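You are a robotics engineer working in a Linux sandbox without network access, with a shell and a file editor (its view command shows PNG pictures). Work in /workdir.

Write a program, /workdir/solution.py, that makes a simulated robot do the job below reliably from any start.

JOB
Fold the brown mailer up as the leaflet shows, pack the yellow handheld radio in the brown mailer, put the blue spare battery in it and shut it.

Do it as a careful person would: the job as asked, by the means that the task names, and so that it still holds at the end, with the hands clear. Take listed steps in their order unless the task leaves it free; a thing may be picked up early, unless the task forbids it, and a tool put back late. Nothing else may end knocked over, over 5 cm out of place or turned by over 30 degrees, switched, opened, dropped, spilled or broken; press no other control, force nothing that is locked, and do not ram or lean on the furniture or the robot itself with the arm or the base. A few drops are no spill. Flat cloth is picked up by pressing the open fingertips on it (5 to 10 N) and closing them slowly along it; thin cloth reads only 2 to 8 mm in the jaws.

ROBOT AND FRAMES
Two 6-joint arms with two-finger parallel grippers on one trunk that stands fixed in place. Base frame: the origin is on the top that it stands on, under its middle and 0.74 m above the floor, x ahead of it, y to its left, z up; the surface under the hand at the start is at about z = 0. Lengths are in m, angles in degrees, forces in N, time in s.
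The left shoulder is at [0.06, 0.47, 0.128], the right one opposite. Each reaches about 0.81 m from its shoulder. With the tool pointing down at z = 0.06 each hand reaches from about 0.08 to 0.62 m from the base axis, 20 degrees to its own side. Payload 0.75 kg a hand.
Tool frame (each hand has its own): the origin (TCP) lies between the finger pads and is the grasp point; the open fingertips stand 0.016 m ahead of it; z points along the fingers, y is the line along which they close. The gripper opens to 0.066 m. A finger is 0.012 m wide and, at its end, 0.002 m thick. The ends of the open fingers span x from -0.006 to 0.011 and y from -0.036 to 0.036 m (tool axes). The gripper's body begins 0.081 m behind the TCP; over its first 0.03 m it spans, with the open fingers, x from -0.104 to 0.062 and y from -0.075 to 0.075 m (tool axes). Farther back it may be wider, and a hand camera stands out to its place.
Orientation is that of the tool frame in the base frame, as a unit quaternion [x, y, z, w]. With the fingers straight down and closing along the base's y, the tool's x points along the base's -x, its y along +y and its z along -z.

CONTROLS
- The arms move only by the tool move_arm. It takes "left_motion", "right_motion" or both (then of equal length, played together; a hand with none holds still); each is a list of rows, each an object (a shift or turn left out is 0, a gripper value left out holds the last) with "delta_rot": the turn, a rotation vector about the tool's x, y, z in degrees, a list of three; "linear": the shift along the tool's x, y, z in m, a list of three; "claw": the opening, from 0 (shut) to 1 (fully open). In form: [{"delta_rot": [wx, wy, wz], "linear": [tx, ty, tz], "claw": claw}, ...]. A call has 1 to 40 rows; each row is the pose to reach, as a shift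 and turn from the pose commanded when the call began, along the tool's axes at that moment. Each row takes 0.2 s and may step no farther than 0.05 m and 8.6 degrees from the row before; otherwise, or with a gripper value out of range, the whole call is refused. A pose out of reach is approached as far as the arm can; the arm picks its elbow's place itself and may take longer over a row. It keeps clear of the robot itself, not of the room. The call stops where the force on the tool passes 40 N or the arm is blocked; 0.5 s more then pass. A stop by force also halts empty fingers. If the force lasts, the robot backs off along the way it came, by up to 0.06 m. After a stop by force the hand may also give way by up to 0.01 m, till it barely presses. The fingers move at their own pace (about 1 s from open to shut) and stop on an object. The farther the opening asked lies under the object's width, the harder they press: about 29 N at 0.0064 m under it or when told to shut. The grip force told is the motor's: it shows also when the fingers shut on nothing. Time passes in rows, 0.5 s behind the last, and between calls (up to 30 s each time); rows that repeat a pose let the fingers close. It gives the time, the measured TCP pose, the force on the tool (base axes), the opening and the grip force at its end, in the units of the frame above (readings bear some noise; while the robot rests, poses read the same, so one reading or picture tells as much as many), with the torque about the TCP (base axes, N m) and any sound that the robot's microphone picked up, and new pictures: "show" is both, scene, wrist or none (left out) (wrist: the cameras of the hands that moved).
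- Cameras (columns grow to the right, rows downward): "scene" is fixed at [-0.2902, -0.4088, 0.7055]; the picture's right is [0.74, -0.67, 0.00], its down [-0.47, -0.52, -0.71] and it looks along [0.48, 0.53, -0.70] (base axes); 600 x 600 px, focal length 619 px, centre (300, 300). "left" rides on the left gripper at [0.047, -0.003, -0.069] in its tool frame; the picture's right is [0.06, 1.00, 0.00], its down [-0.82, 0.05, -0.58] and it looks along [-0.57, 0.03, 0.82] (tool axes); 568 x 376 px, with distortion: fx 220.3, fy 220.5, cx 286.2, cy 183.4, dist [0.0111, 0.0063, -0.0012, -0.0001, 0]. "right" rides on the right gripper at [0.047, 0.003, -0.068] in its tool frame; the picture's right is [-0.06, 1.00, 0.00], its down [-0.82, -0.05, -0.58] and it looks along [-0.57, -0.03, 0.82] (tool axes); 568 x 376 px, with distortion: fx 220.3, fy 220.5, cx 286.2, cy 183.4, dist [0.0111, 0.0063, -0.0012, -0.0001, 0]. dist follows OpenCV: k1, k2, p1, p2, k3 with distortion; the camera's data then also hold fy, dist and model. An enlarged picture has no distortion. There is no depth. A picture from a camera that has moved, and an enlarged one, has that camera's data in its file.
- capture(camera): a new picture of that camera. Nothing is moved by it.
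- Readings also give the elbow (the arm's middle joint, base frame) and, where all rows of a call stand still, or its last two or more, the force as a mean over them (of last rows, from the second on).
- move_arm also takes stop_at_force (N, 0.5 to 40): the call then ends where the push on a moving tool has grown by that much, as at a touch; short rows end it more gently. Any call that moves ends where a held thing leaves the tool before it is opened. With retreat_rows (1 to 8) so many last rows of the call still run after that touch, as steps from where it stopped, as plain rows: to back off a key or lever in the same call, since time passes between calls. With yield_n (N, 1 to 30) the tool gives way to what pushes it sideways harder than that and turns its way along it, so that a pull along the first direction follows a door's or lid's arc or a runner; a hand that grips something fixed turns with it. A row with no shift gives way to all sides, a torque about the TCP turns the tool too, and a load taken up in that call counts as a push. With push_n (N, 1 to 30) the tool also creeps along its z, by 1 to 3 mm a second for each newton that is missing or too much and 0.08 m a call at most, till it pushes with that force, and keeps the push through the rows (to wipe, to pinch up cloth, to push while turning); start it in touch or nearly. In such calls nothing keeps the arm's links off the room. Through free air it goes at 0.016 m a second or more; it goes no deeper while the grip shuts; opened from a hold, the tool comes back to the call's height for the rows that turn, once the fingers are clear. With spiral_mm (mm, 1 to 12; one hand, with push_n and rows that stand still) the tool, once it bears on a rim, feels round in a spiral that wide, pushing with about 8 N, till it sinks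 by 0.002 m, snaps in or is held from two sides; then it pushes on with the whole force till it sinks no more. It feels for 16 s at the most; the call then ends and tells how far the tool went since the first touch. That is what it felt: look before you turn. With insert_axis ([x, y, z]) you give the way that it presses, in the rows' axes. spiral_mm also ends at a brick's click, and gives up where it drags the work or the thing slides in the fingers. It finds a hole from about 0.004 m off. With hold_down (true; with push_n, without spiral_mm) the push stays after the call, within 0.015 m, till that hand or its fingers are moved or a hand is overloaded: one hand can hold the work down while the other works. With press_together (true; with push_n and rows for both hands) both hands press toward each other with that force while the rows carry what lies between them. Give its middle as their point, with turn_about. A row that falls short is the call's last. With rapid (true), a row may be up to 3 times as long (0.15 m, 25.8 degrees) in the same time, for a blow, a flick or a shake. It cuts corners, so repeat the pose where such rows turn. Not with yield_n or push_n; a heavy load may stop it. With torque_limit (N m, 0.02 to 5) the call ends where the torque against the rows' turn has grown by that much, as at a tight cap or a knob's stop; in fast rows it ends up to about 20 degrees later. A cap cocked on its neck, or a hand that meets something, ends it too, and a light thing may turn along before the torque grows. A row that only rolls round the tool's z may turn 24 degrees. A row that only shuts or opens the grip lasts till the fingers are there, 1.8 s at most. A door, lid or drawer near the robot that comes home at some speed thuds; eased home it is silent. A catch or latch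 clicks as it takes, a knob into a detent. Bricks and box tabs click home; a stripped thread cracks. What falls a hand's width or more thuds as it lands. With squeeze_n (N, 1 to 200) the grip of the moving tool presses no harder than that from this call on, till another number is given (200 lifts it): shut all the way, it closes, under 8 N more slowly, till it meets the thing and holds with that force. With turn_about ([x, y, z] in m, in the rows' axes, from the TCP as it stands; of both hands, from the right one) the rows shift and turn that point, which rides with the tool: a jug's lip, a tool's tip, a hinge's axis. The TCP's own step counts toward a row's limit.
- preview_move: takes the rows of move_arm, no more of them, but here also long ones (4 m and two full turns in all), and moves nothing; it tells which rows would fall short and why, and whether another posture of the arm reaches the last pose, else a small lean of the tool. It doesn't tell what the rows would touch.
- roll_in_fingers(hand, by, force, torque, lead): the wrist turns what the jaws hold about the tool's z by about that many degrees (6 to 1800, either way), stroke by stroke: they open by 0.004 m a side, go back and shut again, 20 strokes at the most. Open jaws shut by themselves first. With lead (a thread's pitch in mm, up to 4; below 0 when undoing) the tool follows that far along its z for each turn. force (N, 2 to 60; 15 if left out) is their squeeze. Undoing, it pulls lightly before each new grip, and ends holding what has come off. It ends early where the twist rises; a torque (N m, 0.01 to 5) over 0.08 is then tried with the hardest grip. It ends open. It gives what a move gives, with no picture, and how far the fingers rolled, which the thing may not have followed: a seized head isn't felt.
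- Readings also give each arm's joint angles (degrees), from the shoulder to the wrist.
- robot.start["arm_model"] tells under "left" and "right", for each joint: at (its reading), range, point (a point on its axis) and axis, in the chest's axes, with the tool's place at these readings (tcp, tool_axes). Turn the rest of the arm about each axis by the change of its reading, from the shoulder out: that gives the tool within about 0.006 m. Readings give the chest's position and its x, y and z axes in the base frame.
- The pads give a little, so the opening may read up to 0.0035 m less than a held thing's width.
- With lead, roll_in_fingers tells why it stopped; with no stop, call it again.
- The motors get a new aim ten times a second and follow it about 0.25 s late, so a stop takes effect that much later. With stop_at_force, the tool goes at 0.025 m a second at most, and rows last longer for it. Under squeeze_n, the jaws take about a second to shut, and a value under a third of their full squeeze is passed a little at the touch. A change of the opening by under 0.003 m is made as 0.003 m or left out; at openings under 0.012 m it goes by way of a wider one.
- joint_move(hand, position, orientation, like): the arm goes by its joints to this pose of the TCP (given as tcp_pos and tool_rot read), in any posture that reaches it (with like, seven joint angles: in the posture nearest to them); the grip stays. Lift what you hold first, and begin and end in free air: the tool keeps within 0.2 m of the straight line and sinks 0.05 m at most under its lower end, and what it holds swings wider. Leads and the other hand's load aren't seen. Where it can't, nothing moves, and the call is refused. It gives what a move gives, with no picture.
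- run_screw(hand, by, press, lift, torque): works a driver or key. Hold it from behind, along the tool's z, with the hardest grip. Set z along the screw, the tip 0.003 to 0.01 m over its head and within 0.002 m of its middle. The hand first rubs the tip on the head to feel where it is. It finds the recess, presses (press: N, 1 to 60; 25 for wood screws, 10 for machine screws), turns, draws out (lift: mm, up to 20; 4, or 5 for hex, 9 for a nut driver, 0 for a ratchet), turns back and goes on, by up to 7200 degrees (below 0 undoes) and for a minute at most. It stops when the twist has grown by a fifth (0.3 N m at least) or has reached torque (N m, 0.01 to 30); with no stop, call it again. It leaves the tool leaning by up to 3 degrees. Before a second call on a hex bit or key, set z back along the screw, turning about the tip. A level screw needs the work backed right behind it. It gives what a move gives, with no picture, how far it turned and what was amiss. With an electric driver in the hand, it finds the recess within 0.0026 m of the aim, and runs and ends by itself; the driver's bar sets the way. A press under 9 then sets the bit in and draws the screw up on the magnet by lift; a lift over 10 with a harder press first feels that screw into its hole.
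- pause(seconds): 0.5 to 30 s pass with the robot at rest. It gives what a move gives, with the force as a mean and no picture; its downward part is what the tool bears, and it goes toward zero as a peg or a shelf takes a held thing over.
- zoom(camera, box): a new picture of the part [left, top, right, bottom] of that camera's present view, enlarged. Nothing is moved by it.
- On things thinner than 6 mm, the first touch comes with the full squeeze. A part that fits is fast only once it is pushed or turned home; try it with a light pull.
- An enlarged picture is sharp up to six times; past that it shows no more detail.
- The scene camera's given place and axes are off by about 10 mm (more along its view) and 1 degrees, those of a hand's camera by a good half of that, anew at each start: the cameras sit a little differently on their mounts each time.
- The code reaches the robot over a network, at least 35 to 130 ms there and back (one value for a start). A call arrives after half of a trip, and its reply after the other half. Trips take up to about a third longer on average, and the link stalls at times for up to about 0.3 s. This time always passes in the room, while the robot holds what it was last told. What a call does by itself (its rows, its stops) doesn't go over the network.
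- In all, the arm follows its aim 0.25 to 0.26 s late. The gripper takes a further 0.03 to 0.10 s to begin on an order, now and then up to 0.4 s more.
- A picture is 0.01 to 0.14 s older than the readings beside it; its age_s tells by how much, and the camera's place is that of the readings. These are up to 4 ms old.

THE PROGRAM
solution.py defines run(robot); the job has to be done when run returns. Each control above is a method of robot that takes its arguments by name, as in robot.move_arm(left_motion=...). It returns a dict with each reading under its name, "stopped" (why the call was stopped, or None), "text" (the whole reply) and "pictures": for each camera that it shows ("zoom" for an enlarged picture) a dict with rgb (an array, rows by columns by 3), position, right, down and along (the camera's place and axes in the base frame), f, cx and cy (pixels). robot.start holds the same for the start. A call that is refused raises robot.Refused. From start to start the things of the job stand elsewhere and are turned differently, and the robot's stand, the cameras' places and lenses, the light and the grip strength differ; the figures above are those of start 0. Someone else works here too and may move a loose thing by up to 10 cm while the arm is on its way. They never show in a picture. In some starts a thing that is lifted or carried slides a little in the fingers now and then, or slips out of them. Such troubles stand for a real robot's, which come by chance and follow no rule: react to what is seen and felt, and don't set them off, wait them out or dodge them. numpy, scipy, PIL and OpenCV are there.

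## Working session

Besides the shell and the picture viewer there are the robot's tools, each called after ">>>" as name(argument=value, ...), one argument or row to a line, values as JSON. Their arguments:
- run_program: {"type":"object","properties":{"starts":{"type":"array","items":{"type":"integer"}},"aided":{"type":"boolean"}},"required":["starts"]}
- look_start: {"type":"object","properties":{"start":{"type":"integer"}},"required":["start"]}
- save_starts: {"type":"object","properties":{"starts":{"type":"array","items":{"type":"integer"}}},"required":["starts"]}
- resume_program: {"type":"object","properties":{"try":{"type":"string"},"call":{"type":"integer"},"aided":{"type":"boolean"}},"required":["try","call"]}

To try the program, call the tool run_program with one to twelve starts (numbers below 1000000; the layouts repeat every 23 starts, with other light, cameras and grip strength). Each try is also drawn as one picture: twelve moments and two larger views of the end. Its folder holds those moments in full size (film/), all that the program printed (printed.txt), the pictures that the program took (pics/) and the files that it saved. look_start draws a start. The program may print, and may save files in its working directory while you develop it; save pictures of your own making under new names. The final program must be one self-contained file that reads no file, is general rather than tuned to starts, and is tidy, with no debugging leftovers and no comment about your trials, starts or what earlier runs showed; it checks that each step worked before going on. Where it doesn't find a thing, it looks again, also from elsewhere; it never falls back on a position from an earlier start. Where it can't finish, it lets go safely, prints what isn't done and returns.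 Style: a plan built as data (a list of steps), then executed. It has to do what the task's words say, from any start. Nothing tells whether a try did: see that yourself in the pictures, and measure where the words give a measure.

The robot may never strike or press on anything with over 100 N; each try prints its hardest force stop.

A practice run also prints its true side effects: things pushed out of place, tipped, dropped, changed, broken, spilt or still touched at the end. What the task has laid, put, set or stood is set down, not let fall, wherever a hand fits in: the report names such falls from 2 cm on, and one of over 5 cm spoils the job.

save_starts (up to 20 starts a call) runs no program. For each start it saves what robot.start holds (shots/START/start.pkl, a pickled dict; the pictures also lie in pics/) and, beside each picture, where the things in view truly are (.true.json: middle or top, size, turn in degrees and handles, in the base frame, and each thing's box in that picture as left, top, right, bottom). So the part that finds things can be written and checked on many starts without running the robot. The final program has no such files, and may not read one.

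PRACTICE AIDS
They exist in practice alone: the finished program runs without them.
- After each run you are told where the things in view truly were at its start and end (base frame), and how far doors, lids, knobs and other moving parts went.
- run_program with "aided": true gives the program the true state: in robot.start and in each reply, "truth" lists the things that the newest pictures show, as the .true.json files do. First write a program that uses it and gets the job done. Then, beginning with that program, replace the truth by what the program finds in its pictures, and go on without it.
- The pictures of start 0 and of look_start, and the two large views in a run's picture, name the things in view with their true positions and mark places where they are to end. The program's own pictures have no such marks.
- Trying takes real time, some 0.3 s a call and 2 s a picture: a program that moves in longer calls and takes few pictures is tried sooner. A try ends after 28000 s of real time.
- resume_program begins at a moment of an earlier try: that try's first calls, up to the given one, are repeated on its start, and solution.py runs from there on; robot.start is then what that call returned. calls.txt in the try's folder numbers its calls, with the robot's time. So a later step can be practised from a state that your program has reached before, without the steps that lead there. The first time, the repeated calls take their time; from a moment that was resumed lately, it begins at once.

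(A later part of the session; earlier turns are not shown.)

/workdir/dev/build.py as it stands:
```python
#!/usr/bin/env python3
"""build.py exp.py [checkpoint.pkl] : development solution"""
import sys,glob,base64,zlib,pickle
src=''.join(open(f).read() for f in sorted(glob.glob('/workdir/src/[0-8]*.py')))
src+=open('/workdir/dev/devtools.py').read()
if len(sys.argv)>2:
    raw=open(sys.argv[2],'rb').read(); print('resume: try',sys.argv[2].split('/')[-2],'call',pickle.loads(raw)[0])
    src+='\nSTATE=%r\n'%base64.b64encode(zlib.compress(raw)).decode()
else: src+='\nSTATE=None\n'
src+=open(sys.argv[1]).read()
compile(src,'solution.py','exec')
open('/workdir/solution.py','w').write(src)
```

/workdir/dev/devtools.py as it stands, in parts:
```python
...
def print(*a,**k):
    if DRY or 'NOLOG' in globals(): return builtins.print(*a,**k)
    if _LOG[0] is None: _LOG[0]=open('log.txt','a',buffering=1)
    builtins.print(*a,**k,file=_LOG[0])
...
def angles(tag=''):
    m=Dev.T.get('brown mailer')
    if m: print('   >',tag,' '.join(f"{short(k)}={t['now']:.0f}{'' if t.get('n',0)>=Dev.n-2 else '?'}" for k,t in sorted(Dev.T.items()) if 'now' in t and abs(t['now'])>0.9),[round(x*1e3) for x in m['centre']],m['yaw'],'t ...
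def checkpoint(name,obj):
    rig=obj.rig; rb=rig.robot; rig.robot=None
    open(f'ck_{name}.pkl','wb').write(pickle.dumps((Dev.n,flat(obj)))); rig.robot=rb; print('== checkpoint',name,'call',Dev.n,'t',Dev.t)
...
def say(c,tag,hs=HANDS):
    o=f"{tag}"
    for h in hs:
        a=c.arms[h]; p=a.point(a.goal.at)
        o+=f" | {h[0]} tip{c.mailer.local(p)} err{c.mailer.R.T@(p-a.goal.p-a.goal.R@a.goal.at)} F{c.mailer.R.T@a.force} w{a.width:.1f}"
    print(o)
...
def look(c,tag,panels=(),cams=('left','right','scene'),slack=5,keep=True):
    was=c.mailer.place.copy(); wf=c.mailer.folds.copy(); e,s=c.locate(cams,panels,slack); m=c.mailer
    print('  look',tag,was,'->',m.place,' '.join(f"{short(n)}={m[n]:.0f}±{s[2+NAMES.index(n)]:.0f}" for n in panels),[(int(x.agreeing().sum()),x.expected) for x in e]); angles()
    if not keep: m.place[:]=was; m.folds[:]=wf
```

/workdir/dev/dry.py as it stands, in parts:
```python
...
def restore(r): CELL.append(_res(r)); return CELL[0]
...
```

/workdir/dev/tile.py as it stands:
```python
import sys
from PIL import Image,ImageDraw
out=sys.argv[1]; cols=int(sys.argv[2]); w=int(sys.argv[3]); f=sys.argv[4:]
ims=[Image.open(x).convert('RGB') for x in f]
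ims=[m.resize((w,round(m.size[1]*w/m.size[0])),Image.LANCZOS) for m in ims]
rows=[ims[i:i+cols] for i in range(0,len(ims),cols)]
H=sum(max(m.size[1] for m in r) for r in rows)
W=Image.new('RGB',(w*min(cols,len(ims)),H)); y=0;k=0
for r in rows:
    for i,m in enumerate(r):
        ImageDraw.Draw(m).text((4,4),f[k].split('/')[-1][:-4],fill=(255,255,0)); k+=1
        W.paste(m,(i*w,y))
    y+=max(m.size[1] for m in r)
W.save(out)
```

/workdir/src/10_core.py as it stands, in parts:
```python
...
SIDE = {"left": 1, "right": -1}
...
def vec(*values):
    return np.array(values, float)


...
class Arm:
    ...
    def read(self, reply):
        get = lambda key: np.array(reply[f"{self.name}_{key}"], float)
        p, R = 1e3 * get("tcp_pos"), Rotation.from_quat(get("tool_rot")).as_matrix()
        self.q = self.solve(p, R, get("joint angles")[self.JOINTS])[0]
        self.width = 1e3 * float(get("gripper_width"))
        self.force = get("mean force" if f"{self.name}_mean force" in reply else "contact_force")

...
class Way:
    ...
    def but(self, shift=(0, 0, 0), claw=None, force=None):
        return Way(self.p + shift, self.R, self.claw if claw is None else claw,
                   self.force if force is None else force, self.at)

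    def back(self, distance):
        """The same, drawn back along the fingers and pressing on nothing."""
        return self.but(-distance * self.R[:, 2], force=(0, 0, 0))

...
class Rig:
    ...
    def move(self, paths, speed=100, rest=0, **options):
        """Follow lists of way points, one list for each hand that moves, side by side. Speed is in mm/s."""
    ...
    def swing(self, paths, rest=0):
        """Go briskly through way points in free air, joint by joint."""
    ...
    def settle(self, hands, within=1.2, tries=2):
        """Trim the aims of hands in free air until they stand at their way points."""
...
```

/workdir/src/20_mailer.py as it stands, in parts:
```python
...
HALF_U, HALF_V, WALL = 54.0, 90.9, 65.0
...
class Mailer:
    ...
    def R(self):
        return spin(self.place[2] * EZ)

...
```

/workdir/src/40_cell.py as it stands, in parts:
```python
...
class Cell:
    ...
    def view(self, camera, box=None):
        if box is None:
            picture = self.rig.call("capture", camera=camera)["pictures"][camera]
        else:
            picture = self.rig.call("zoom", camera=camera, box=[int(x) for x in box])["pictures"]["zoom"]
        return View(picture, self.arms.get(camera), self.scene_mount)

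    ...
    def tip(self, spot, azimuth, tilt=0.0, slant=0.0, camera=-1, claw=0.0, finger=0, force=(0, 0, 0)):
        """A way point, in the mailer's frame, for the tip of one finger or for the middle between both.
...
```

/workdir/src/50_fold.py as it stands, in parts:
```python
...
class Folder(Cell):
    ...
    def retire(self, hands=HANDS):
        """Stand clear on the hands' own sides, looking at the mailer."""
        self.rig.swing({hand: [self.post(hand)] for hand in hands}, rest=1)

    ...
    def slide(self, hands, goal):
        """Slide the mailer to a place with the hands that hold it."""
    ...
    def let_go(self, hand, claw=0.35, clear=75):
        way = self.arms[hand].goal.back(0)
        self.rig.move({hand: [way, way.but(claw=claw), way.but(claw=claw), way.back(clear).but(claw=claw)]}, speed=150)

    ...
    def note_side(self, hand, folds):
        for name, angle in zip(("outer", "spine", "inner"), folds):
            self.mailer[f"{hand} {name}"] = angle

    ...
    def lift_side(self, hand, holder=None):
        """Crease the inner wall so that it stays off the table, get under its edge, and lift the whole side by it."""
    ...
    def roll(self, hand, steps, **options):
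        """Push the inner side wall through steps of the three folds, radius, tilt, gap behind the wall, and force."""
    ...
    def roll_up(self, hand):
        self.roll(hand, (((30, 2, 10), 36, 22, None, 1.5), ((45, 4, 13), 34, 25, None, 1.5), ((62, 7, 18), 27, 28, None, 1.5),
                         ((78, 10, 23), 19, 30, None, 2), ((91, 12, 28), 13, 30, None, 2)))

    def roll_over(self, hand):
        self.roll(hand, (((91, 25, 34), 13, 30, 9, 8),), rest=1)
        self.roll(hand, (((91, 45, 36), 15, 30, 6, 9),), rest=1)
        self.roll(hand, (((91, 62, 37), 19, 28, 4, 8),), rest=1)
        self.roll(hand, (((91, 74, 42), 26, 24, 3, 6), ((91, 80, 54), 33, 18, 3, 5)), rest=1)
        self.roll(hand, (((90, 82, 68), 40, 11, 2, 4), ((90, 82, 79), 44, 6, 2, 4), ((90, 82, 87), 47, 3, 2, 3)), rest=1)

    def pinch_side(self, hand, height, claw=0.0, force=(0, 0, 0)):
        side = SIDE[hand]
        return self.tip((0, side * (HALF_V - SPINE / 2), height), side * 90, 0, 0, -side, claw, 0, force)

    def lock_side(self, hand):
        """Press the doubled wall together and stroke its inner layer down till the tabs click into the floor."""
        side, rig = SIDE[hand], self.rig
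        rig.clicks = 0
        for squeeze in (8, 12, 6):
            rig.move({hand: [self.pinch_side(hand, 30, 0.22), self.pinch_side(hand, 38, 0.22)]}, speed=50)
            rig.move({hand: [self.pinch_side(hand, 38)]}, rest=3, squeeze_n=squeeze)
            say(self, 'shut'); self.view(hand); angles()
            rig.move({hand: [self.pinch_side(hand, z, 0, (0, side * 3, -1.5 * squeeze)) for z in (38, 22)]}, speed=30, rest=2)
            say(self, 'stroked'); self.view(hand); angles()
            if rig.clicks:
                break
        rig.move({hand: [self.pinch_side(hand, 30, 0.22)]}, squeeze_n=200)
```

View /workdir/runs/045_start14/film.png

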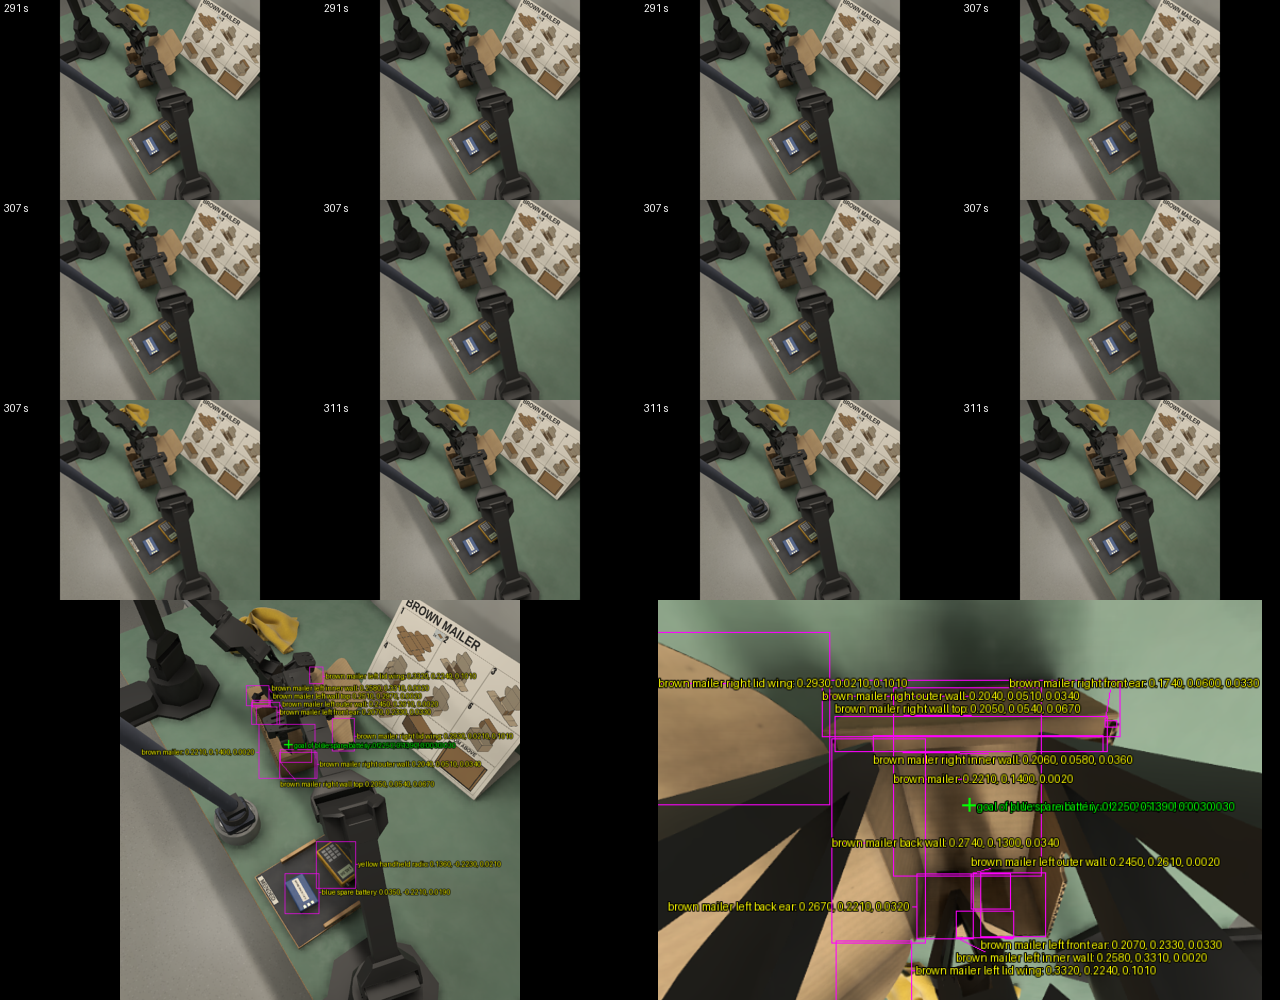

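```bash
cd /workdir && python3 - <<'EOF'
s=open('src/50_fold.py').read()
i=s.index('    def lock_side(self, hand):')
s=s[:i]+'''    def close_side(self, hand):
        """Press the doubled wall together and stroke its inner layer down, so that the tabs drop into their slots."""
        rig = self.rig
        rig.move({hand: [self.pinch_side(hand, 19)]}, rest=5)
        say(self, 'shut'); self.view(hand); angles()
        rig.move({hand: [self.pinch_side(hand, z, 0, (0, 0, -force)) for z, force in ((22, 0), (22, 0), (20, 10), (17, 17))]},
                 speed=30, rest=1, squeeze_n=10)
        say(self, 'stroked'); self.view(hand); angles()
        self.note_side(hand, (90, 80, 100))
        rig.move({hand: [self.pinch_side(hand, 14), self.pinch_side(hand, 14, 0.4), self.pinch_side(hand, 95, 0.4)]}, speed=150, squeeze_n=200)

    def latch_side(self, hand):
        """Press on top of the doubled wall till its tabs click home."""
        side, rig = SIDE[hand], self.rig
        top = lambda z, force=0: self.tip((0, side * (HALF_V - 5), z), 180, 0, 0, -side, 0.8, 0, (0, 0, -force))
        rig.swing({hand: [top(95), top(78)]})
        rig.settle([hand])
        rig.move({hand: [top(69), top(69, 16)]}, speed=40, rest=4)
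        say(self, 'pressed'); self.view(hand); angles()
        rig.move({hand: [top(69), top(95)]}, speed=150)

    def take_side(self, hand):
        way = self.pinch_side(hand, 35, 0.45)
        self.rig.swing({hand: [way.back(65), way.back(45)]})
        self.rig.move({hand: [way, way.but(claw=0), way.but(claw=0), self.pinch_side(hand, 35, 0, (0, 0, -8))]}, speed=70, rest=1)
        say(self, 'side', [hand])
'''
open('src/50_fold.py','w').write(s)
EOF
cat > dev/e25.py <<'EOF'
def run(robot):
    c=restore(robot); c.note_side('right',(90,80,100))
    c.let_go('left',.3); c.retire(); look(c,'latched',['front','back','lid']); c.take_side('right')
    c.slide(['right'],vec(225,15,12)); c.retire(['left']); look(c,'slid',['front','back','lid'],('left','scene')); checkpoint('slid',c)
    c.lift_side('left'); look(c,'lift',['back','lid','left outer','left spine','left inner'],('left','scene')); checkpoint('lift2',c)
    c.roll_up('left'); c.roll_over('left'); checkpoint('roll2',c); c.close_side('left'); c.latch_side('left'); checkpoint('lock2',c)
    c.let_go('right',.4); c.retire(); look(c,'box',['front','back','lid']); checkpoint('box',c)
EOF
python3 dev/build.py dev/e25.py runs/045_start14/ck_lock.pkl; python3 dev/dry.py
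```

```text
resume: try 045_start14 call 196
  2s let_go 7 {hands: 2, l.finger/Lbe: -1}
  9s take_side run 10 {r.finger/Router: 0, r.finger/Rinner: 0, r.finger/Rspine: 1, r.finger/Rfe: 2, r.finger/Rbe: 0}
  12s slide run 10 {r.finger/Rinner: -1, r.finger/Rfe: 1, r.finger/Rspine: 0, r.finger/Router: -1, r.finger/Rbe: 0}
  13s retire run 4 {r.finger/Rfe: 2, r.finger/Rinner: 2, r.finger/Rbe: 0, r.finger/Rspine: 1}
  15s approach crack 8 {r.finger/Rfe: 2, r.finger/Rinner: 2, r.finger/Rbe: 0, r.finger/Rspine: 1}
  17s crack lift_side 6 {r.finger/Rfe: 2, r.finger/Rinner: 2, r.finger/Rbe: 0, r.finger/Rspine: 1}
  19s crack lift_side 6 {r.finger/Rfe: 2, r.finger/Rinner: 2, r.finger/Rbe: 0, r.finger/Rspine: 1}
  21s lift_side run 8 {r.finger/Rfe: 2, r.finger/Rinner: 2, r.finger/Rbe: 0, r.finger/Rspine: 1}
  24s lift_side run 11 {r.finger/Rfe: 2, r.finger/Rinner: 2, r.finger/Rbe: 0, r.finger/Rspine: 1}
  25s lift_side run 5 {r.finger/Rfe: 2, r.finger/Rinner: 2, r.finger/Rbe: 0, r.finger/Rspine: 1}
  28s roll roll_up 9 {r.finger/Rfe: 2, r.finger/Rinner: 2, r.finger/Rbe: 0, r.finger/Rspine: 1}
  31s roll roll_up 13 {r.finger/Rfe: 2, r.finger/Rinner: 2, r.finger/Rbe: 0, r.finger/Rspine: 1}
  32s roll roll_over 4 {r.finger/Rfe: 2, r.finger/Rinner: 2, r.finger/Rbe: 0, r.finger/Rspine: 1}
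  33s roll roll_over 2 {r.finger/Rfe: 2, r.finger/Rinner: 2, r.finger/Rbe: 0, r.finger/Rspine: 1}
  34s roll roll_over 2 {r.finger/Rfe: 2, r.finger/Rinner: 2, r.finger/Rbe: 0, r.finger/Rspine: 1}
  36s roll roll_over 3 {r.finger/Rfe: 2, r.finger/Rinner: 2, r.finger/Rbe: 0, r.finger/Rspine: 1}
  37s roll roll_over 4 {r.finger/Rfe: 2, r.finger/Rinner: 2, r.finger/Rbe: 0, r.finger/Rspine: 1, l.finger/Linner: -1}
  39s close_side run 7 {l.finger/Linner: -1, l.finger/Louter: -1, l.finger/Lspine: -1, r.finger/Rfe: 2, r.finger/Rinner: 2, r.finger/Rbe: 0, r.finger/Rspine: 1, l.finger/Lfe: 0, l.finger/Lbe: -1}
  41s close_side run 6 {l.finger/Lfe: 0, l.finger/Linner: -1, l.finger/Louter: 2, l.finger/Lbe: -1, l.finger/Lspine: 0, r.finger/Rfe: 2, r.finger/Rinner: 2, r.finger/Rbe: 0, r.finger/Rspine: 1}
  43s close_side run 7 {l.finger/Lfe: 0, l.finger/Linner: -1, l.finger/Louter: 0, l.finger/Lbe: -1, l.finger/Lspine: 0, r.finger/Rfe: 2, r.finger/Rinner: 2, r.finger/Rbe: 0, r.finger/Rspine: 1}
  45s latch_side run 8 {hands: 14, r.finger/Rfe: 2, r.finger/Rinner: 2, r.finger/Rbe: 0, r.finger/Rspine: 1}
  47s latch_side run 8 {hands: 6, r.finger/Rfe: 2, r.finger/Rinner: 2, r.finger/Rbe: 0, r.finger/Rspine: 1}
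  48s latch_side run 2 {hands: 6, r.finger/Rfe: 2, r.finger/Rinner: 2, r.finger/Rbe: 0, r.finger/Rspine: 1}
  50s let_go 8 {hands: 4, r.finger/Rfe: 2, r.finger/Rinner: 0, r.finger/Rbe: 0, r.finger/Rspine: 0, r.finger/Router: 0}
time 53
```

```bash
cd /workdir && sed -i "s/c.close_side('left'); c.latch_side('left'); checkpoint('lock2',c)/c.close_side('left'); c.let_go('right',.4); c.retire(['right']); c.latch_side('left'); checkpoint('lock2',c)/; s/    c.let_go('right',.4); c.retire(); look(c,'box'/    c.retire(); look(c,'box'/" dev/e25.py && python3 dev/build.py dev/e25.py runs/045_start14/ck_lock.pkl
```

```text
resume: try 045_start14 call 196
```

>>> resume_program(
  try="045_start14",
  call=196,
  aided=true,
)

```text
start 14: the program ran to its end; ended at 377 s after 53 calls; force stops 0; side effects: none; picture: runs/046_start14/film.png
truly, at the start (base frame, m): brown mailer middle [0.156, 0.147, 0.002], turned -92.0 degrees; yellow handheld radio middle [0.136, -0.223, 0.021], turned -86.0 degrees; brown mailer inside top [0.16, 0.147, 0.003], turned -92.0 degrees; blue spare battery middle [0.035, -0.221, 0.019], turned -93.0 degrees; brown mailer lid middle [0.327, 0.141, 0.002], turned to -0.0 degrees (shut 90.0, open 0.0); brown mailer back wall middle [0.242, 0.144, 0.002], turned to -0.0 degrees (shut 90.0, open 0.0); brown mailer left lid wing middle [0.331, 0.244, 0.002], turned to 0.0 degrees (shut 90.0, open 0.0); brown mailer left back ear middle [0.245, 0.255, 0.002], turned to 0.0 degrees (shut 90.0, open 0.0); brown mailer tuck flap middle [0.408, 0.138, 0.002], turned to -0.0 degrees (shut 90.0, open 0.0); brown mailer right lid wing middle [0.323, 0.037, 0.002], turned to 0.0 degrees (shut 90.0, open 0.0); brown mailer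 right back ear middle [0.237, 0.033, 0.002], turned to 0.0 degrees (shut 90.0, open 0.0); brown mailer left outer wall middle [0.161, 0.271, 0.002], turned to -0.0 degrees (shut 90.0, open 0.0); brown mailer left wall top middle [0.162, 0.307, 0.002], turned to 0.0 degrees (shut 90.0, open 0.0); brown mailer right inner wall middle [0.148, -0.047, 0.002], turned to 0.0 degrees (shut 90.0, open 0.0); mailer leaflet middle [0.565, -0.026, 0.133], turned -82.0 degrees; brown mailer right outer wall middle [0.151, 0.024, 0.002], turned to -0.0 degrees (shut 90.0, open 0.0)
truly, at the end (base frame, m): brown mailer middle [0.259, 0.03, 0.002], turned -53.0 degrees; yellow handheld radio middle [0.136, -0.223, 0.021], turned -86.0 degrees; brown mailer inside top [0.262, 0.033, 0.003], turned -53.0 degrees; blue spare battery middle [0.035, -0.221, 0.019], turned -93.0 degrees; brown mailer left lid wing middle [0.272, 0.17, 0.1], turned to 0.1 degrees (shut 90.0, open 0.0); brown mailer left inner wall middle [0.189, 0.123, 0.074], turned to 37.7 degrees (shut 90.0, open 0.0); brown mailer left wall top middle [0.175, 0.141, 0.048], turned to 55.8 degrees (shut 90.0, open 0.0); brown mailer lid middle [0.334, 0.087, 0.099], turned to -51.3 degrees (shut 90.0, open 0.0); brown mailer left back ear middle [0.229, 0.12, 0.033], turned to 85.7 degrees (shut 90.0, open 0.0); brown mailer tuck flap middle [0.385, 0.125, 0.151], turned to 0.9 degrees (shut 90.0, open 0.0); brown mailer left outer wall middle [0.19, 0.122, 0.023], turned to 41.7 degrees (shut 90.0, open 0.0); brown mailer right wall top middle [0.311, -0.04, 0.067], turned to 78.7 degrees (shut 90.0, open 0.0); brown mailer left front ear middle [0.18, 0.083, 0.033], turned to 85.7 degrees (shut 90.0, open 0.0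); brown mailer right front ear middle [0.287, -0.058, 0.033], turned to 89.5 degrees (shut 90.0, open 0.0); brown mailer back wall middle [0.302, 0.063, 0.034], turned to 90.2 degrees (shut 90.0, open 0.0); brown mailer right inner wall middle [0.309, -0.037, 0.036], turned to 100.6 degrees (shut 90.0, open 0.0)
truly, parts that move: brown mailer lid turns from 90 (shut) to 0 (open) degrees: -0 at the start, -51.3 to -0 on the way, -51.3 at the end; brown mailer back wall turns from 90 (shut) to 0 (open) degrees: -0 at the start, -0 to 91.1 on the way, 90.2 at the end; brown mailer left lid wing turns from 90 (shut) to 0 (open) degrees: 0 at the start, 0 to 0.1 on the way, 0.1 at the end; brown mailer left back ear turns from 90 (shut) to 0 (open) degrees: 0 at the start, 0 to 90.2 on the way, 85.7 at the end; brown mailer tuck flap turns from 90 (shut) to 0 (open) degrees: -0 at the start, -0 to 1 on the way, 0.9 at the end; brown mailer right lid wing turns from 90 (shut) to 0 (open) degrees: 0 at the start, 0 to 0.1 on the way, 0.1 at the end; brown mailer right back ear turns from 90 (shut) to 0 (open) degrees: 0 at the start, 0 to 89.9 on the way, 89.7 at the end; brown mailer left outer wall turns from 90 (shut) to 0 (open) degrees: -0 at the start, -0 to 90.4 on the way, 41.7 at the end
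```

```bash
cd /workdir && cut -c1-200 runs/046_start14/log.txt
```

```text
  look latched [221.9 136.9 -10.7] -> [218.1 137.4 -10.8] front=86±0 back=91±0 lid=-50±0 [(229, 323), (222, 366), (252, 407)]
   >  back=91? Lbe=86 Lfe=87 lid=-50 Rfe=90 Rinner=99 Router=90 Rtop=80 [221, 140, 2] -101.0 tilt 0
side | r tip[ -0.  -87.5  36.5] err[-0.   0.1  1.5] F[-0.3  1.8 14.5] w8.6
  look slid [225.  15.  12.] -> [223.1  17.5  12. ] front=85±0 back=90±0 lid=-49±0 [(213, 359), (355, 496)]
   >  back=91 front=88 Lbe=86 Lfe=87 lid=-50 Rbe=90 Rfe=90 Rinner=100 Router=90 Rtop=80 tuck=1? [227, 20, 2] -78.0 tilt 0
== checkpoint slid call 207 t 326.8
edge | l tip[  0.9 221.3   2.3] err[ 0.9 -4.6  1.6] F[-1.3  9.8 -0.3] w65.9 | r tip[  1.6 -90.   36. ] err[0.3 0.5 1. ] F[ 1.9  0.7 10.1] w8.6
lifted | l tip[  0.3 200.3  51.8] err[ 0.3 -1.5 -2. ] F[-0.3  6.5  1. ] w65.9 | r tip[  2.8 -88.2  36. ] err[ 1.5 -2.3  1. ] F[ 0.5 -2.5  8. ] w8.6
   >  back=91 front=88 Lbe=86 Lfe=87 Linner=21 Louter=6 Ltop=22 lid=-50? Rbe=90 Rfe=90 Rinner=100 Router=90 Rtop=80 tuck=1? [229, 14, 2] -77.0 tilt 0
under | l tip[  1.3 219.    5.8] err[ 1.3 -1.4  1.5] F[0.8 6.7 0.1] w65.9
   >  back=91 front=88 Lbe=86 Lfe=87 Linner=6 Ltop=6 lid=-50? Rbe=90? Rfe=90 Rinner=100 Router=90 Rtop=80 tuck=1? [229, 14, 2] -77.0 tilt 0
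up | l tip[  2.7 101.9 119.8] err[ 2.7  0.9 -1.6] F[ 0.   4.9 -1.1] w65.9 | r tip[  2.8 -88.1  36. ] err[ 1.5 -2.2  1. ] F[ 0.4 -2.3  7.6] w8.6
   >  back=91 front=88 Lbe=88 Lfe=87 Linner=14 Louter=71 Ltop=16 lid=-50? Rbe=90 Rfe=90 Rinner=100 Router=90 Rtop=80 tuck=1? [229, 14, 2] -78.0 tilt 0
  look lift [224.1  13.   12. ] -> [225.   12.6  12.5] back=90±0 lid=-50±1 Louter=32±0 Lspine=13±6 Linner=-2±6 [(155, 256), (364, 501)]
   >  back=91 front=88 Lbe=88? Lfe=87? Linner=7 Louter=71? Ltop=7 lid=-50 Rbe=90 Rfe=90 Rinner=100 Router=90 Rtop=80 tuck=1? [229, 14, 2] -78.0 tilt 0
== checkpoint lift2 call 220 t 343.0
roll (91, 12, 28) | l tip[ 1.3 81.8 83.5] err[ 1.3  0.1 -0.8] F[0.3 8.1 2.6] w0.0
   >  back=91 front=88 Lbe=90 Lfe=90 Linner=14 Louter=90 Ltop=21 lid=-50 Rbe=90 Rfe=90 Rinner=100 Router=90 Rtop=80 tuck=1? [228, 15, 2] -78.0 tilt 0
roll (91, 25, 34) | l tip[ 0.9 73.  82.5] err[ 0.9 -3.9  1.4] F[ 0.5 -0.7  6.5] w27.7
   >  back=91 front=88? Lbe=89 Lfe=89 Linner=18 Louter=88 Ltop=45 lid=-50? Rbe=90 Rfe=90 Rinner=100 Router=90 Rtop=80 tuck=1? [228, 15, 2] -78.0 tilt 0
roll (91, 45, 36) | l tip[ 0.8 70.1 71.2] err[ 0.8 -0.4 -4.4] F[-0.3  1.5  5.1] w32.0
   >  back=91 front=88? Lbe=89 Lfe=89 Linner=17 Louter=87 Ltop=77 lid=-50? Rbe=90 Rfe=90 Rinner=100 Router=90 Rtop=80 tuck=1? [228, 15, 2] -78.0 tilt 0
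roll (91, 62, 37) | l tip[ 1.  68.  62.2] err[ 1.   3.2 -6.5] F[-0.1  3.4  4.3] w35.5
   >  back=91 front=88? Lbe=89 Lfe=89 Linner=17 Louter=88 Ltop=98 lid=-50? Rbe=90 Rfe=90 Rinner=100 Router=90 Rtop=80 tuck=1? [228, 15, 2] -78.0 tilt 0
roll (91, 80, 54) | l tip[ 2.4 59.9 42.9] err[ 2.4  1.8 -3. ] F[-0.1  3.1  2.7] w38.6
   >  back=91 front=88? Lbe=89 Lfe=89 Linner=43 Louter=89 Ltop=98 lid=-50? Rbe=90 Rfe=90 Rinner=100 Router=90 Rtop=80 tuck=1? [228, 15, 2] -78.0 tilt 0
roll (90, 82, 87) | l tip[ 2.3 68.6 28.9] err[ 2.3 -4.3  7.1] F[0.5 4.4 9.3] w21.8
   >  back=91 front=88 Lbe=89 Lfe=89 Linner=64 Louter=89 Ltop=98 lid=-50? Rbe=90 Rfe=90 Rinner=100 Router=90 Rtop=80 tuck=1? [228, 15, 2] -78.0 tilt 0
== checkpoint roll2 call 233 t 356.9
shut | l tip[ 2.3 80.  28. ] err[ 2.3 -7.6  9. ] F[-0.5  4.   7.9] w21.5 | r tip[  0.7 -87.1  35.9] err[ 1.  -1.8  0.9] F[ 1.9 -0.4  7.6] w8.6
   >  back=91 front=88 Lbe=89 Lfe=89 Linner=66 Louter=89 Ltop=96 lid=-50? Rbe=90? Rfe=90 Rinner=100 Router=90 Rtop=80 tuck=1? [228, 15, 2] -78.0 tilt 0
stroked | l tip[ 1.5 79.8 20.4] err[ 1.5 -7.8  3.4] F[ 1.5 -5.2 20.6] w24.2 | r tip[  0.4 -85.8  35.8] err[ 0.7 -0.5  0.8] F[ 1.9 -0.6  5.9] w8.6
   >  back=91 front=88 Lbe=89 Lfe=89 Linner=66 Louter=89 Ltop=96 lid=-50? Rbe=90? Rfe=90 Rinner=100 Router=90 Rtop=80 tuck=1? [228, 16, 2] -78.0 tilt 0
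pressed | l tip[-2.  89.4 63.3] err[-2.   3.5 -5.7] F[-0.2 -0.1 19.5] w53.0 | r tip[ -32.5 -147.   170.1] err[-0.  -0.6  0.1] F[2.5 3.2 0.8] w65.9
   >  back=91 front=88 Lbe=84 Lfe=85 Linner=50 Louter=26 Ltop=78 lid=-51 Rbe=90? Rfe=90 Rinner=101 Router=90? Rtop=79 tuck=1? [258, 28, 3] -54.0 tilt 1
== checkpoint lock2 call 245 t 375.4
  look box [225.   12.6  12.5] -> [223.2  15.8  14.5] front=75±2 back=100±2 lid=-32±4 [(17, 322), (30, 337), (11, 289)]
   >  back=90 front=88? Lbe=86 Lfe=86 Linner=38 Louter=42 Ltop=56 lid=-51 Rbe=90? Rfe=90 Rinner=101 Router=90? Rtop=79 [259, 30, 2] -53.0 tilt 0
== checkpoint box call 249 t 376.9
```

```bash
cd /workdir && ls runs/046_start14/pics/*.png | tail -16 | xargs -n1 basename | tr '\n' ' '; python3 dev/tile.py tmp/a.png 2 760 $(ls runs/046_start14/pics/*left.png | tail -7 | head -4)
```

```text
257_left.png 259_left.png 261_left.png 262_scene.png 265_left.png 267_left.png 269_left.png 271_left.png 273_left.png 275_left.png 277_left.png 280_left.png 287_left.png 290_left.png 291_right.png 292_scene.png 
```

View /workdir/tmp/a.png

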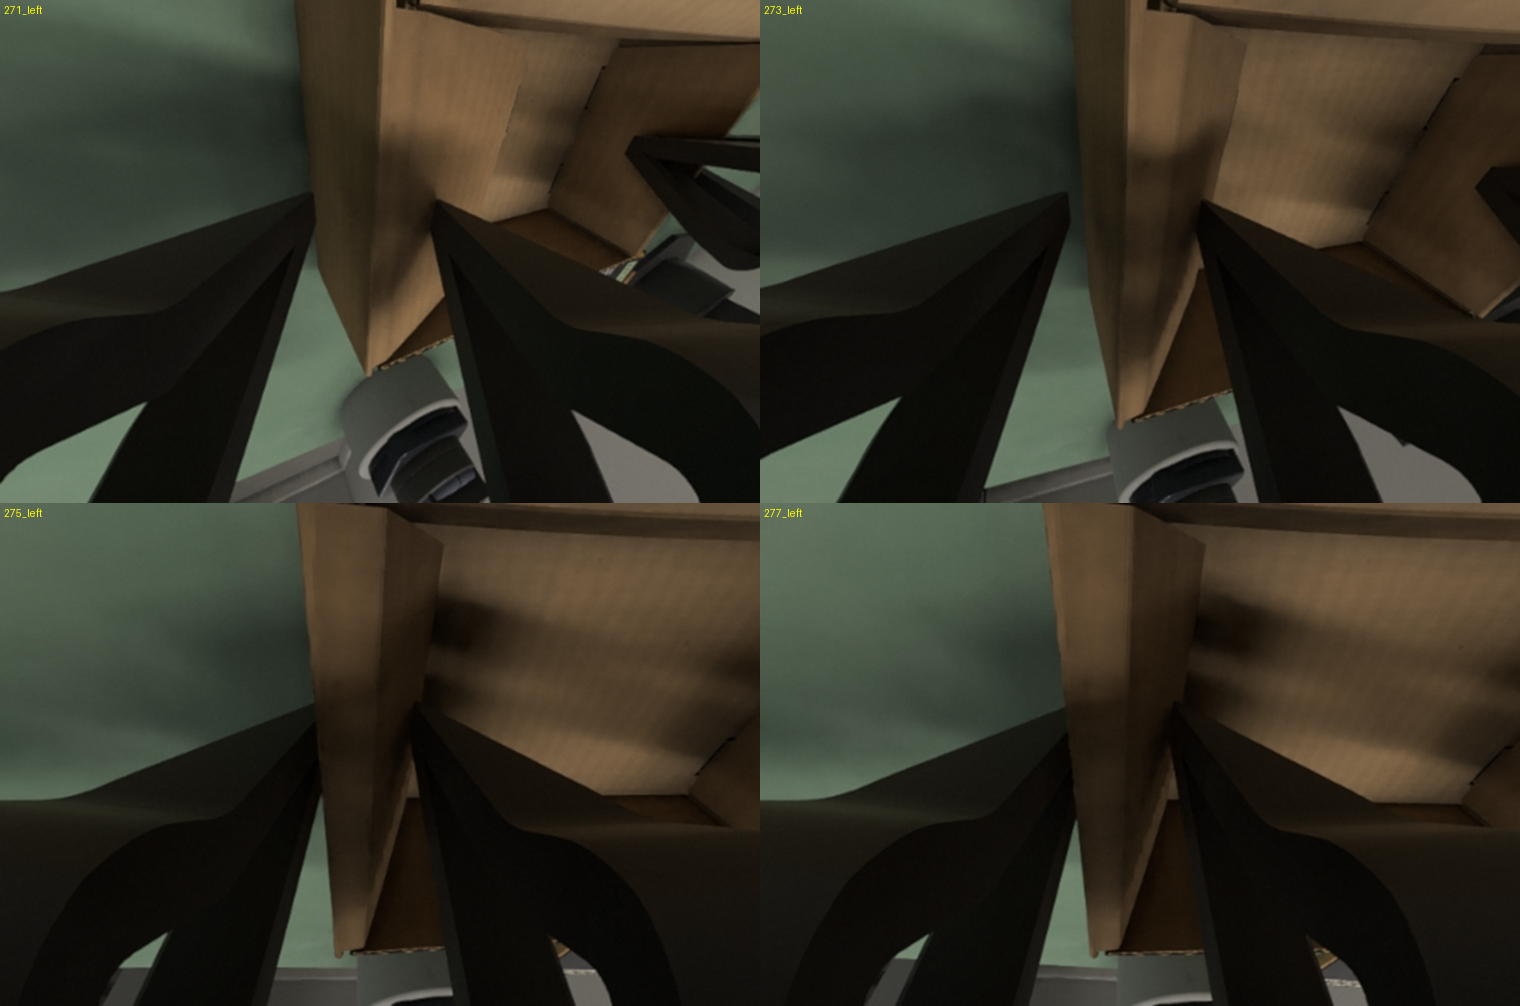

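```bash
cd /workdir && for r in 033 034 035 036 039 040 041 042; do f=runs/${r}_start14/log.txt; [ -f $f ] || f=runs/${r}_start14/printed.txt; echo "=== $r"; python3 - $f <<'EOF'
import sys,re
L=open(sys.argv[1]).read().split('\n')
for a,b in zip(L,L[1:]):
    if a.startswith(('roll','shut','strok','down','loose','press','push')) and '>' in b:
        t=re.findall(r'r tip(\[[^\]]*\]) err(\[[^\]]*\]) F(\[[^\]]*\]) w([\d.]+)',a)
        print(a.split('|')[0][:24], *(t[0] if t else ()), *re.findall(r'R(?:inner|outer|top)=\d+',b))
EOF
done | sed 's/  */ /g' | cut -c1-130
```

```text
=== 033
roll 130 [ 2. -68.8 100.1] [2. 0.5 0.5] [-1.1 -6.6 -0.2] 0.0
roll 180 [ -0. -53.9 68.9] [-0. -0.7 -4.8] [ 0. -0.2 1.6] 48.0
roll 215 [ 3.9 -56.1 44.3] [ 3.9 -3.7 -5.5] [-0.3 -6.3 0.6] 44.1
roll 245 [ 2.9 -65.3 30.7] [ 2.9 -1.3 0.7] [ 0.3 -6.9 -0.2] 29.3
roll 270 [ 2.7 -81.2 25.6] [2.7 0.6 4.1] [-0.5 -8.5 -1.2] 10.1
shut [ 0.3 -80.5 25.9] [0.3 1.3 4.4] [-0.9 -5. 0.1] 2.0
=== 034
=== 035
roll 130 [ -1.1 -70.7 97.8] [-1.1 -1.4 -1.8] [-0.6 -6. 0. ] 0.0 Rtop=4
roll 180 [ -3.4 -54.1 65.5] [-3.4 -0.8 -8.2] [0. 0.9 1. ] 48.0 Rtop=4
roll 215 [ 0.4 -56.8 40.8] [ 0.4 -4.4 -9. ] [-0.8 -6.9 -0.2] 44.1 Rtop=4
roll 245 [ 0.1 -65.4 27.3] [ 0.1 -1.4 -2.7] [-1.4 -7.8 0.1] 29.6 Rtop=4
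roll 270 [ 0.1 -80.4 22.2] [0.1 1.4 0.7] [-0.9 -8.7 -0.6] 10.1 Rtop=4
shut [ 0.3 -79.7 21.8] [0.3 2.1 0.3] [-0.3 -5.1 0.8] 2.0 Rtop=4
=== 036
roll 130 [ -1.2 -69.9 96.6] [-1.2 -0.5 -3. ] [-0.6 -8.2 0.5] 0.0 Rinner=20 Router=92 Rtop=15
roll 180 [ -2.8 -53.1 70.5] [-2.8 0.2 -3.1] [0.1 1.5 3.8] 48.8 Rinner=28 Router=84 Rtop=71
roll 215 [ -2.6 -47.7 58.6] [-2.6 4.8 8.8] [-0.8 -5.7 9.2] 43.7 Rinner=58 Router=90 Rtop=56
roll 245 [ -0.2 -63.2 31. ] [-0.2 0.8 1. ] [-0.7 -5.9 0.9] 28.1 Rinner=92 Router=89 Rtop=69
roll 270 [ -0. -77.4 25.9] [-0. 4.4 4.4] [-0.4 -5.9 1.7] 10.1 Rinner=111 Router=90 Rtop=69
shut [ -0.1 -78.9 24.6] [-0.1 2.9 3.1] [-0.7 -6.3 0.7] 8.2 Rinner=111 Router=90 Rtop=69
=== 039
roll 130 [ -0.8 -70.7 97.7] [-0.8 -1.4 -1.9] [-0.4 -8.5 -0.8] 0.0 Rinner=27 Router=91 Rtop=8
roll 258 [ 0.5 -69.2 31.8] [0.5 3.9 5.2] [-0.3 -0.7 2.8] 17.9 Rinner=126 Router=90 Rtop=39
shut [ 0.9 -85.9 41.5] [0.9 1.7 3.5] [ 0.2 -0.2 0.1] 10.5 Rinner=122 Router=90 Rtop=54
stroked [ 0.9 -88.1 21.5] [ 0.9 -0.5 -0.5] [ 0.5 1.8 18.4] 9.0 Rinner=120 Router=90 Rtop=60
shut [ 0.4 -87.3 31.9] [ 0.4 0.3 -6.1] [ 0.9 7.8 -0.4] 8.2 Rinner=121 Router=90 Rtop=59
stroked [ 0.4 -90.3 9. ] [ 0.4 -2.7 -13. ] [ 0.4 5.6 16. ] 9.0 Rinner=118 Router=90 Rtop=61
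shut [ -1.6 -88.4 32. ] [-1.6 -0.8 -6. ] [ 0.1 1.1 -3.8] 9.0 Rinner=121 Router=90 Rtop=59
stroked [ -1.1 -90.3 15.9] [-1.1 -2.7 -6.1] [ 0.1 2.8 11.4] 9.0 Rinner=119 Router=90 Rtop=61
roll 130 Rinner=119 Router=90 Rtop=60
roll 258 Rinner=119 Router=90 Rtop=60
shut [ -9.6 -84.3 24. ] [-6.2 2.5 -6. ] [-0.4 0.2 -0.1] 8.2 Rinner=119 Router=90 Rtop=61
stroked [-11. -82.6 23.8] [-7.7 4.2 -6.2] [-0.8 0.9 0.2] 8.2 Rinner=119 Router=90 Rtop=60
shut [-10. -84.3 24.3] [-6.6 2.5 -5.7] [-0.5 -0.8 0.3] 8.2 Rinner=119 Router=90 Rtop=61
stroked [-10.9 -82.3 24.1] [-7.6 4.5 -5.9] [-0.3 2.3 -0.1] 8.2 Rinner=119 Router=90 Rtop=60
shut [-10.7 -83.3 24.1] [-7.3 3.5 -5.9] [-0.4 -0. 0.2] 8.2 Rinner=119 Router=90 Rtop=61
stroked [-11. -82.9 24.1] [-7.7 3.9 -5.9] [-0.3 0.9 0.2] 8.2 Rinner=119 Router=90 Rtop=61
=== 040
roll 130 [ 0.1 -74.8 91. ] [ 0.1 -0.7 -0.1] [-1. -6.6 1.6] 0.0 Rinner=27 Router=91 Rtop=9
roll 150 [ -0.1 -67.9 83.7] [-0.1 3. 2.3] [-0.1 -4.2 5.3] 0.0 Rinner=41 Router=90 Rtop=21
roll 170 [ -0.3 -70.1 68. ] [-0.3 -0.5 -6.7] [ 0.1 -4.9 7.6] 0.0 Rinner=54 Router=84 Rtop=59
roll 190 [ -0.4 -67.6 66.4] [-0.4 1.1 -2.2] [-0.4 -3.4 16.3] 0.0 Rinner=59 Router=86 Rtop=56
roll 210 [ -2.8 -48.9 78.4] [-2.8 11.1 21.5] [-0.3 -0.5 16.2] 33.5 Rinner=95 Router=85 Rtop=38
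roll 235 [ -2.4 -48. 68.3] [-2.4 14.2 28.4] [-0.8 1.9 16.4] 33.1 Rinner=87 Router=87 Rtop=55
roll 258 [ -2.7 -58.6 54.8] [-2.7 14.1 30.2] [-1.8 0.6 18.3] 17.9 Rinner=56 Router=89 Rtop=93
shut [ -2.4 -77.4 50.6] [-2.4 10.2 30.6] [-1.7 -9.9 23.9] 0.0 Rinner=54 Router=90 Rtop=97
=== 041
roll 150 [ -1.4 -65.1 86.6] [-1.4 3.7 2.6] [-0.4 -3.5 4.4] 34.3 Rinner=40 Router=90 Rtop=18
roll 178 [ -1.4 -67.2 65.7] [-1.4 -0.4 -6.9] [-0.9 -3.9 5.2] 28.9 Rinner=97 Router=87 Rtop=22
roll 205 [ 0.9 -56.7 49.6] [ 0.9 -1.8 -6.9] [-0.8 -4.6 2.4] 41.0 Rinner=116 Router=90 Rtop=18
roll 235 [ 1.5 -60.3 34.6] [ 1.5 -0.4 -2. ] [-0.6 -5.9 1.7] 34.3 Rinner=133 Router=90 Rtop=19
roll 258 [ 1.5 -68.6 24.3] [1.5 3.5 2.7] [ 1. -0.5 2.6] 21.5 Rinner=125 Router=90 Rtop=38
shut [ 1.1 -85.2 20. ] [1.1 2.4 3. ] [-0.2 -5.5 7. ] 10.1 Rinner=122 Router=90 Rtop=55
stroked [ 1.5 -87.1 3.7] [ 1.5 0.5 -6.3] [ 0.5 5.6 17.2] 9.0 Rinner=120 Router=90 Rtop=60
=== 042
roll (91, 12, 28) [ -0.4 -82. 82.9] [-0.4 -0.4 -1.4] [-2. -7.5 1.7] 0.0 Rinner=21 Router=92 Rtop=7
roll (91, 25, 34) [ -1.8 -73.4 82.1] [-1.8 3.4 1. ] [0.6 3.5 7. ] 28.5 Rinner=35 Router=90 Rtop=18
roll (91, 45, 36) [ -1.8 -69.9 69.5] [-1.8 0.6 -6.2] [-0.1 -3.9 8.9] 32.0 Rinner=34 Router=87 Rtop=68
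roll (91, 62, 37) [ -1.2 -63.8 65.1] [-1.2 0.9 -3.6] [-1.6 -4.4 8. ] 35.9 Rinner=38 Router=89 Rtop=73
roll (91, 80, 54) [ 1. -59.6 41. ] [ 1. -1.5 -4.9] [ 0.3 -5. 1.7] 39.4 Rinner=68 Router=88 Rtop=81
roll (90, 82, 87) [ 2.1 -70.3 25.6] [2.1 2.6 3.9] [-0.4 -5.3 1.5] 20.7 Rinner=88 Router=89 Rtop=80
shut [ 2. -81.4 23.1] [2. 6.2 6.1] [-0.1 -2.9 6.3] 17.9 Rinner=89 Router=89 Rtop=80
stroked [ 1.8 -87.5 3.2] [ 1.8 0.1 -8.8] [ 1. 8.1 12.8] 14.8 Rinner=104 Router=90 Rtop=71
```

```bash
cd /workdir && python3 - <<'EOF'
s=open('src/50_fold.py').read()
a=s.index("        self.roll(hand, (((91, 74, 42)"); b=s.index("    def pinch_side")
s=s[:a]+'''        self.roll(hand, (((91, 80, 36), 30, 22, 3, 5), ((90, 88, 48), 44, 14, 3, 4)), rest=1)
        self.roll(hand, (((90, 90, 61), 57, 6, 2, 2), ((90, 90, 70), 59, 0, 2, 2)), rest=1)

'''+s[b:]
s=s.replace("rig.move({hand: [self.pinch_side(hand, 19)]}, rest=5)","rig.move({hand: [self.pinch_side(hand, 10)]}, speed=30, rest=5)")
s=s.replace("for z, force in ((22, 0), (22, 0), (20, 10), (17, 17))]","for z, force in ((10, 0), (10, 0), (8, 10), (5, 17))]")
s=s.replace("[self.pinch_side(hand, 14), self.pinch_side(hand, 14, 0.4),","[self.pinch_side(hand, 5), self.pinch_side(hand, 5, 0.4),")
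open('src/50_fold.py','w').write(s)
EOF
cat > dev/e26.py <<'EOF'
def run(robot):
    c=restore(robot)
    c.roll_up('left'); c.roll_over('left'); checkpoint('roll2',c); c.close_side('left'); c.let_go('right',.4); c.retire(['right']); c.latch_side('left'); checkpoint('lock2',c)
    c.retire(); look(c,'box',['front','back','lid']); checkpoint('box',c)
EOF
python3 dev/build.py dev/e26.py runs/046_start14/ck_lift2.pkl
```

```text
resume: try 046_start14 call 220
```

>>> resume_program(
  try="046_start14",
  call=220,
  aided=true,
)

```text
start 14: the program ran to its end; ended at 379 s after 30 calls; force stops 0; side effects: none; picture: runs/047_start14/film.png
truly, at the start (base frame, m): brown mailer middle [0.156, 0.147, 0.002], turned -92.0 degrees; yellow handheld radio middle [0.136, -0.223, 0.021], turned -86.0 degrees; brown mailer inside top [0.16, 0.147, 0.003], turned -92.0 degrees; blue spare battery middle [0.035, -0.221, 0.019], turned -93.0 degrees; brown mailer lid middle [0.327, 0.141, 0.002], turned to -0.0 degrees (shut 90.0, open 0.0); brown mailer back wall middle [0.242, 0.144, 0.002], turned to -0.0 degrees (shut 90.0, open 0.0); brown mailer left lid wing middle [0.331, 0.244, 0.002], turned to 0.0 degrees (shut 90.0, open 0.0); brown mailer left back ear middle [0.245, 0.255, 0.002], turned to 0.0 degrees (shut 90.0, open 0.0); brown mailer tuck flap middle [0.408, 0.138, 0.002], turned to -0.0 degrees (shut 90.0, open 0.0); brown mailer right lid wing middle [0.323, 0.037, 0.002], turned to 0.0 degrees (shut 90.0, open 0.0); brown mailer right back ear middle [0.237, 0.033, 0.002], turned to 0.0 degrees (shut 90.0, open 0.0); brown mailer left outer wall middle [0.161, 0.271, 0.002], turned to -0.0 degrees (shut 90.0, open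 0.0); brown mailer left wall top middle [0.162, 0.307, 0.002], turned to 0.0 degrees (shut 90.0, open 0.0); brown mailer right inner wall middle [0.148, -0.047, 0.002], turned to 0.0 degrees (shut 90.0, open 0.0); mailer leaflet middle [0.565, -0.026, 0.133], turned -82.0 degrees; brown mailer right outer wall middle [0.151, 0.024, 0.002], turned to -0.0 degrees (shut 90.0, open 0.0)
truly, at the end (base frame, m): brown mailer middle [0.228, 0.016, 0.002], turned -78.0 degrees; yellow handheld radio middle [0.136, -0.223, 0.021], turned -86.0 degrees; brown mailer inside top [0.232, 0.017, 0.003], turned -78.0 degrees; blue spare battery middle [0.035, -0.221, 0.019], turned -93.0 degrees; brown mailer left lid wing middle [0.297, 0.137, 0.1], turned to 0.1 degrees (shut 90.0, open 0.0); brown mailer left wall top middle [0.209, 0.102, 0.067], turned to 89.2 degrees (shut 90.0, open 0.0); brown mailer right wall top middle [0.247, -0.069, 0.067], turned to 78.9 degrees (shut 90.0, open 0.0); brown mailer right lid wing middle [0.341, -0.065, 0.1], turned to 0.1 degrees (shut 90.0, open 0.0); brown mailer left outer wall middle [0.208, 0.105, 0.034], turned to 89.6 degrees (shut 90.0, open 0.0); brown mailer left back ear middle [0.238, 0.108, 0.032], turned to 89.5 degrees (shut 90.0, open 0.0); brown mailer right front ear middle [0.217, -0.076, 0.033], turned to 89.7 degrees (shut 90.0, open 0.0); brown mailer right outer wall middle [0.247, -0.073, 0.034], turned to 89.7 degrees (shut 90.0, open 0.0); brown mailer left inner wall middle [0.21, 0.098, 0.035], turned to 90.2 degrees (shut 90.0, open 0.0); brown mailer right inner wall middle [0.246, -0.066, 0.036], turned to 100.3 degrees (shut 90.0, open 0.0); brown mailer left front ear middle [0.179, 0.095, 0.033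], turned to 89.5 degrees (shut 90.0, open 0.0); brown mailer right back ear middle [0.276, -0.063, 0.032], turned to 89.5 degrees (shut 90.0, open 0.0)
truly, parts that move: brown mailer lid turns from 90 (shut) to 0 (open) degrees: -0 at the start, -50.6 to -0 on the way, -50.6 at the end; brown mailer back wall turns from 90 (shut) to 0 (open) degrees: -0 at the start, -0 to 91.1 on the way, 90.6 at the end; brown mailer left lid wing turns from 90 (shut) to 0 (open) degrees: 0 at the start, 0 to 0.1 on the way, 0.1 at the end; brown mailer left back ear turns from 90 (shut) to 0 (open) degrees: 0 at the start, 0 to 90.2 on the way, 89.5 at the end; brown mailer tuck flap turns from 90 (shut) to 0 (open) degrees: -0 at the start, -0 to 1 on the way, 1 at the end; brown mailer right lid wing turns from 90 (shut) to 0 (open) degrees: 0 at the start, 0 to 0.1 on the way, 0.1 at the end; brown mailer right back ear turns from 90 (shut) to 0 (open) degrees: 0 at the start, 0 to 89.8 on the way, 89.5 at the end; brown mailer left outer wall turns from 90 (shut) to 0 (open) degrees: -0 at the start, -0 to 90.4 on the way, 89.6 at the end
```

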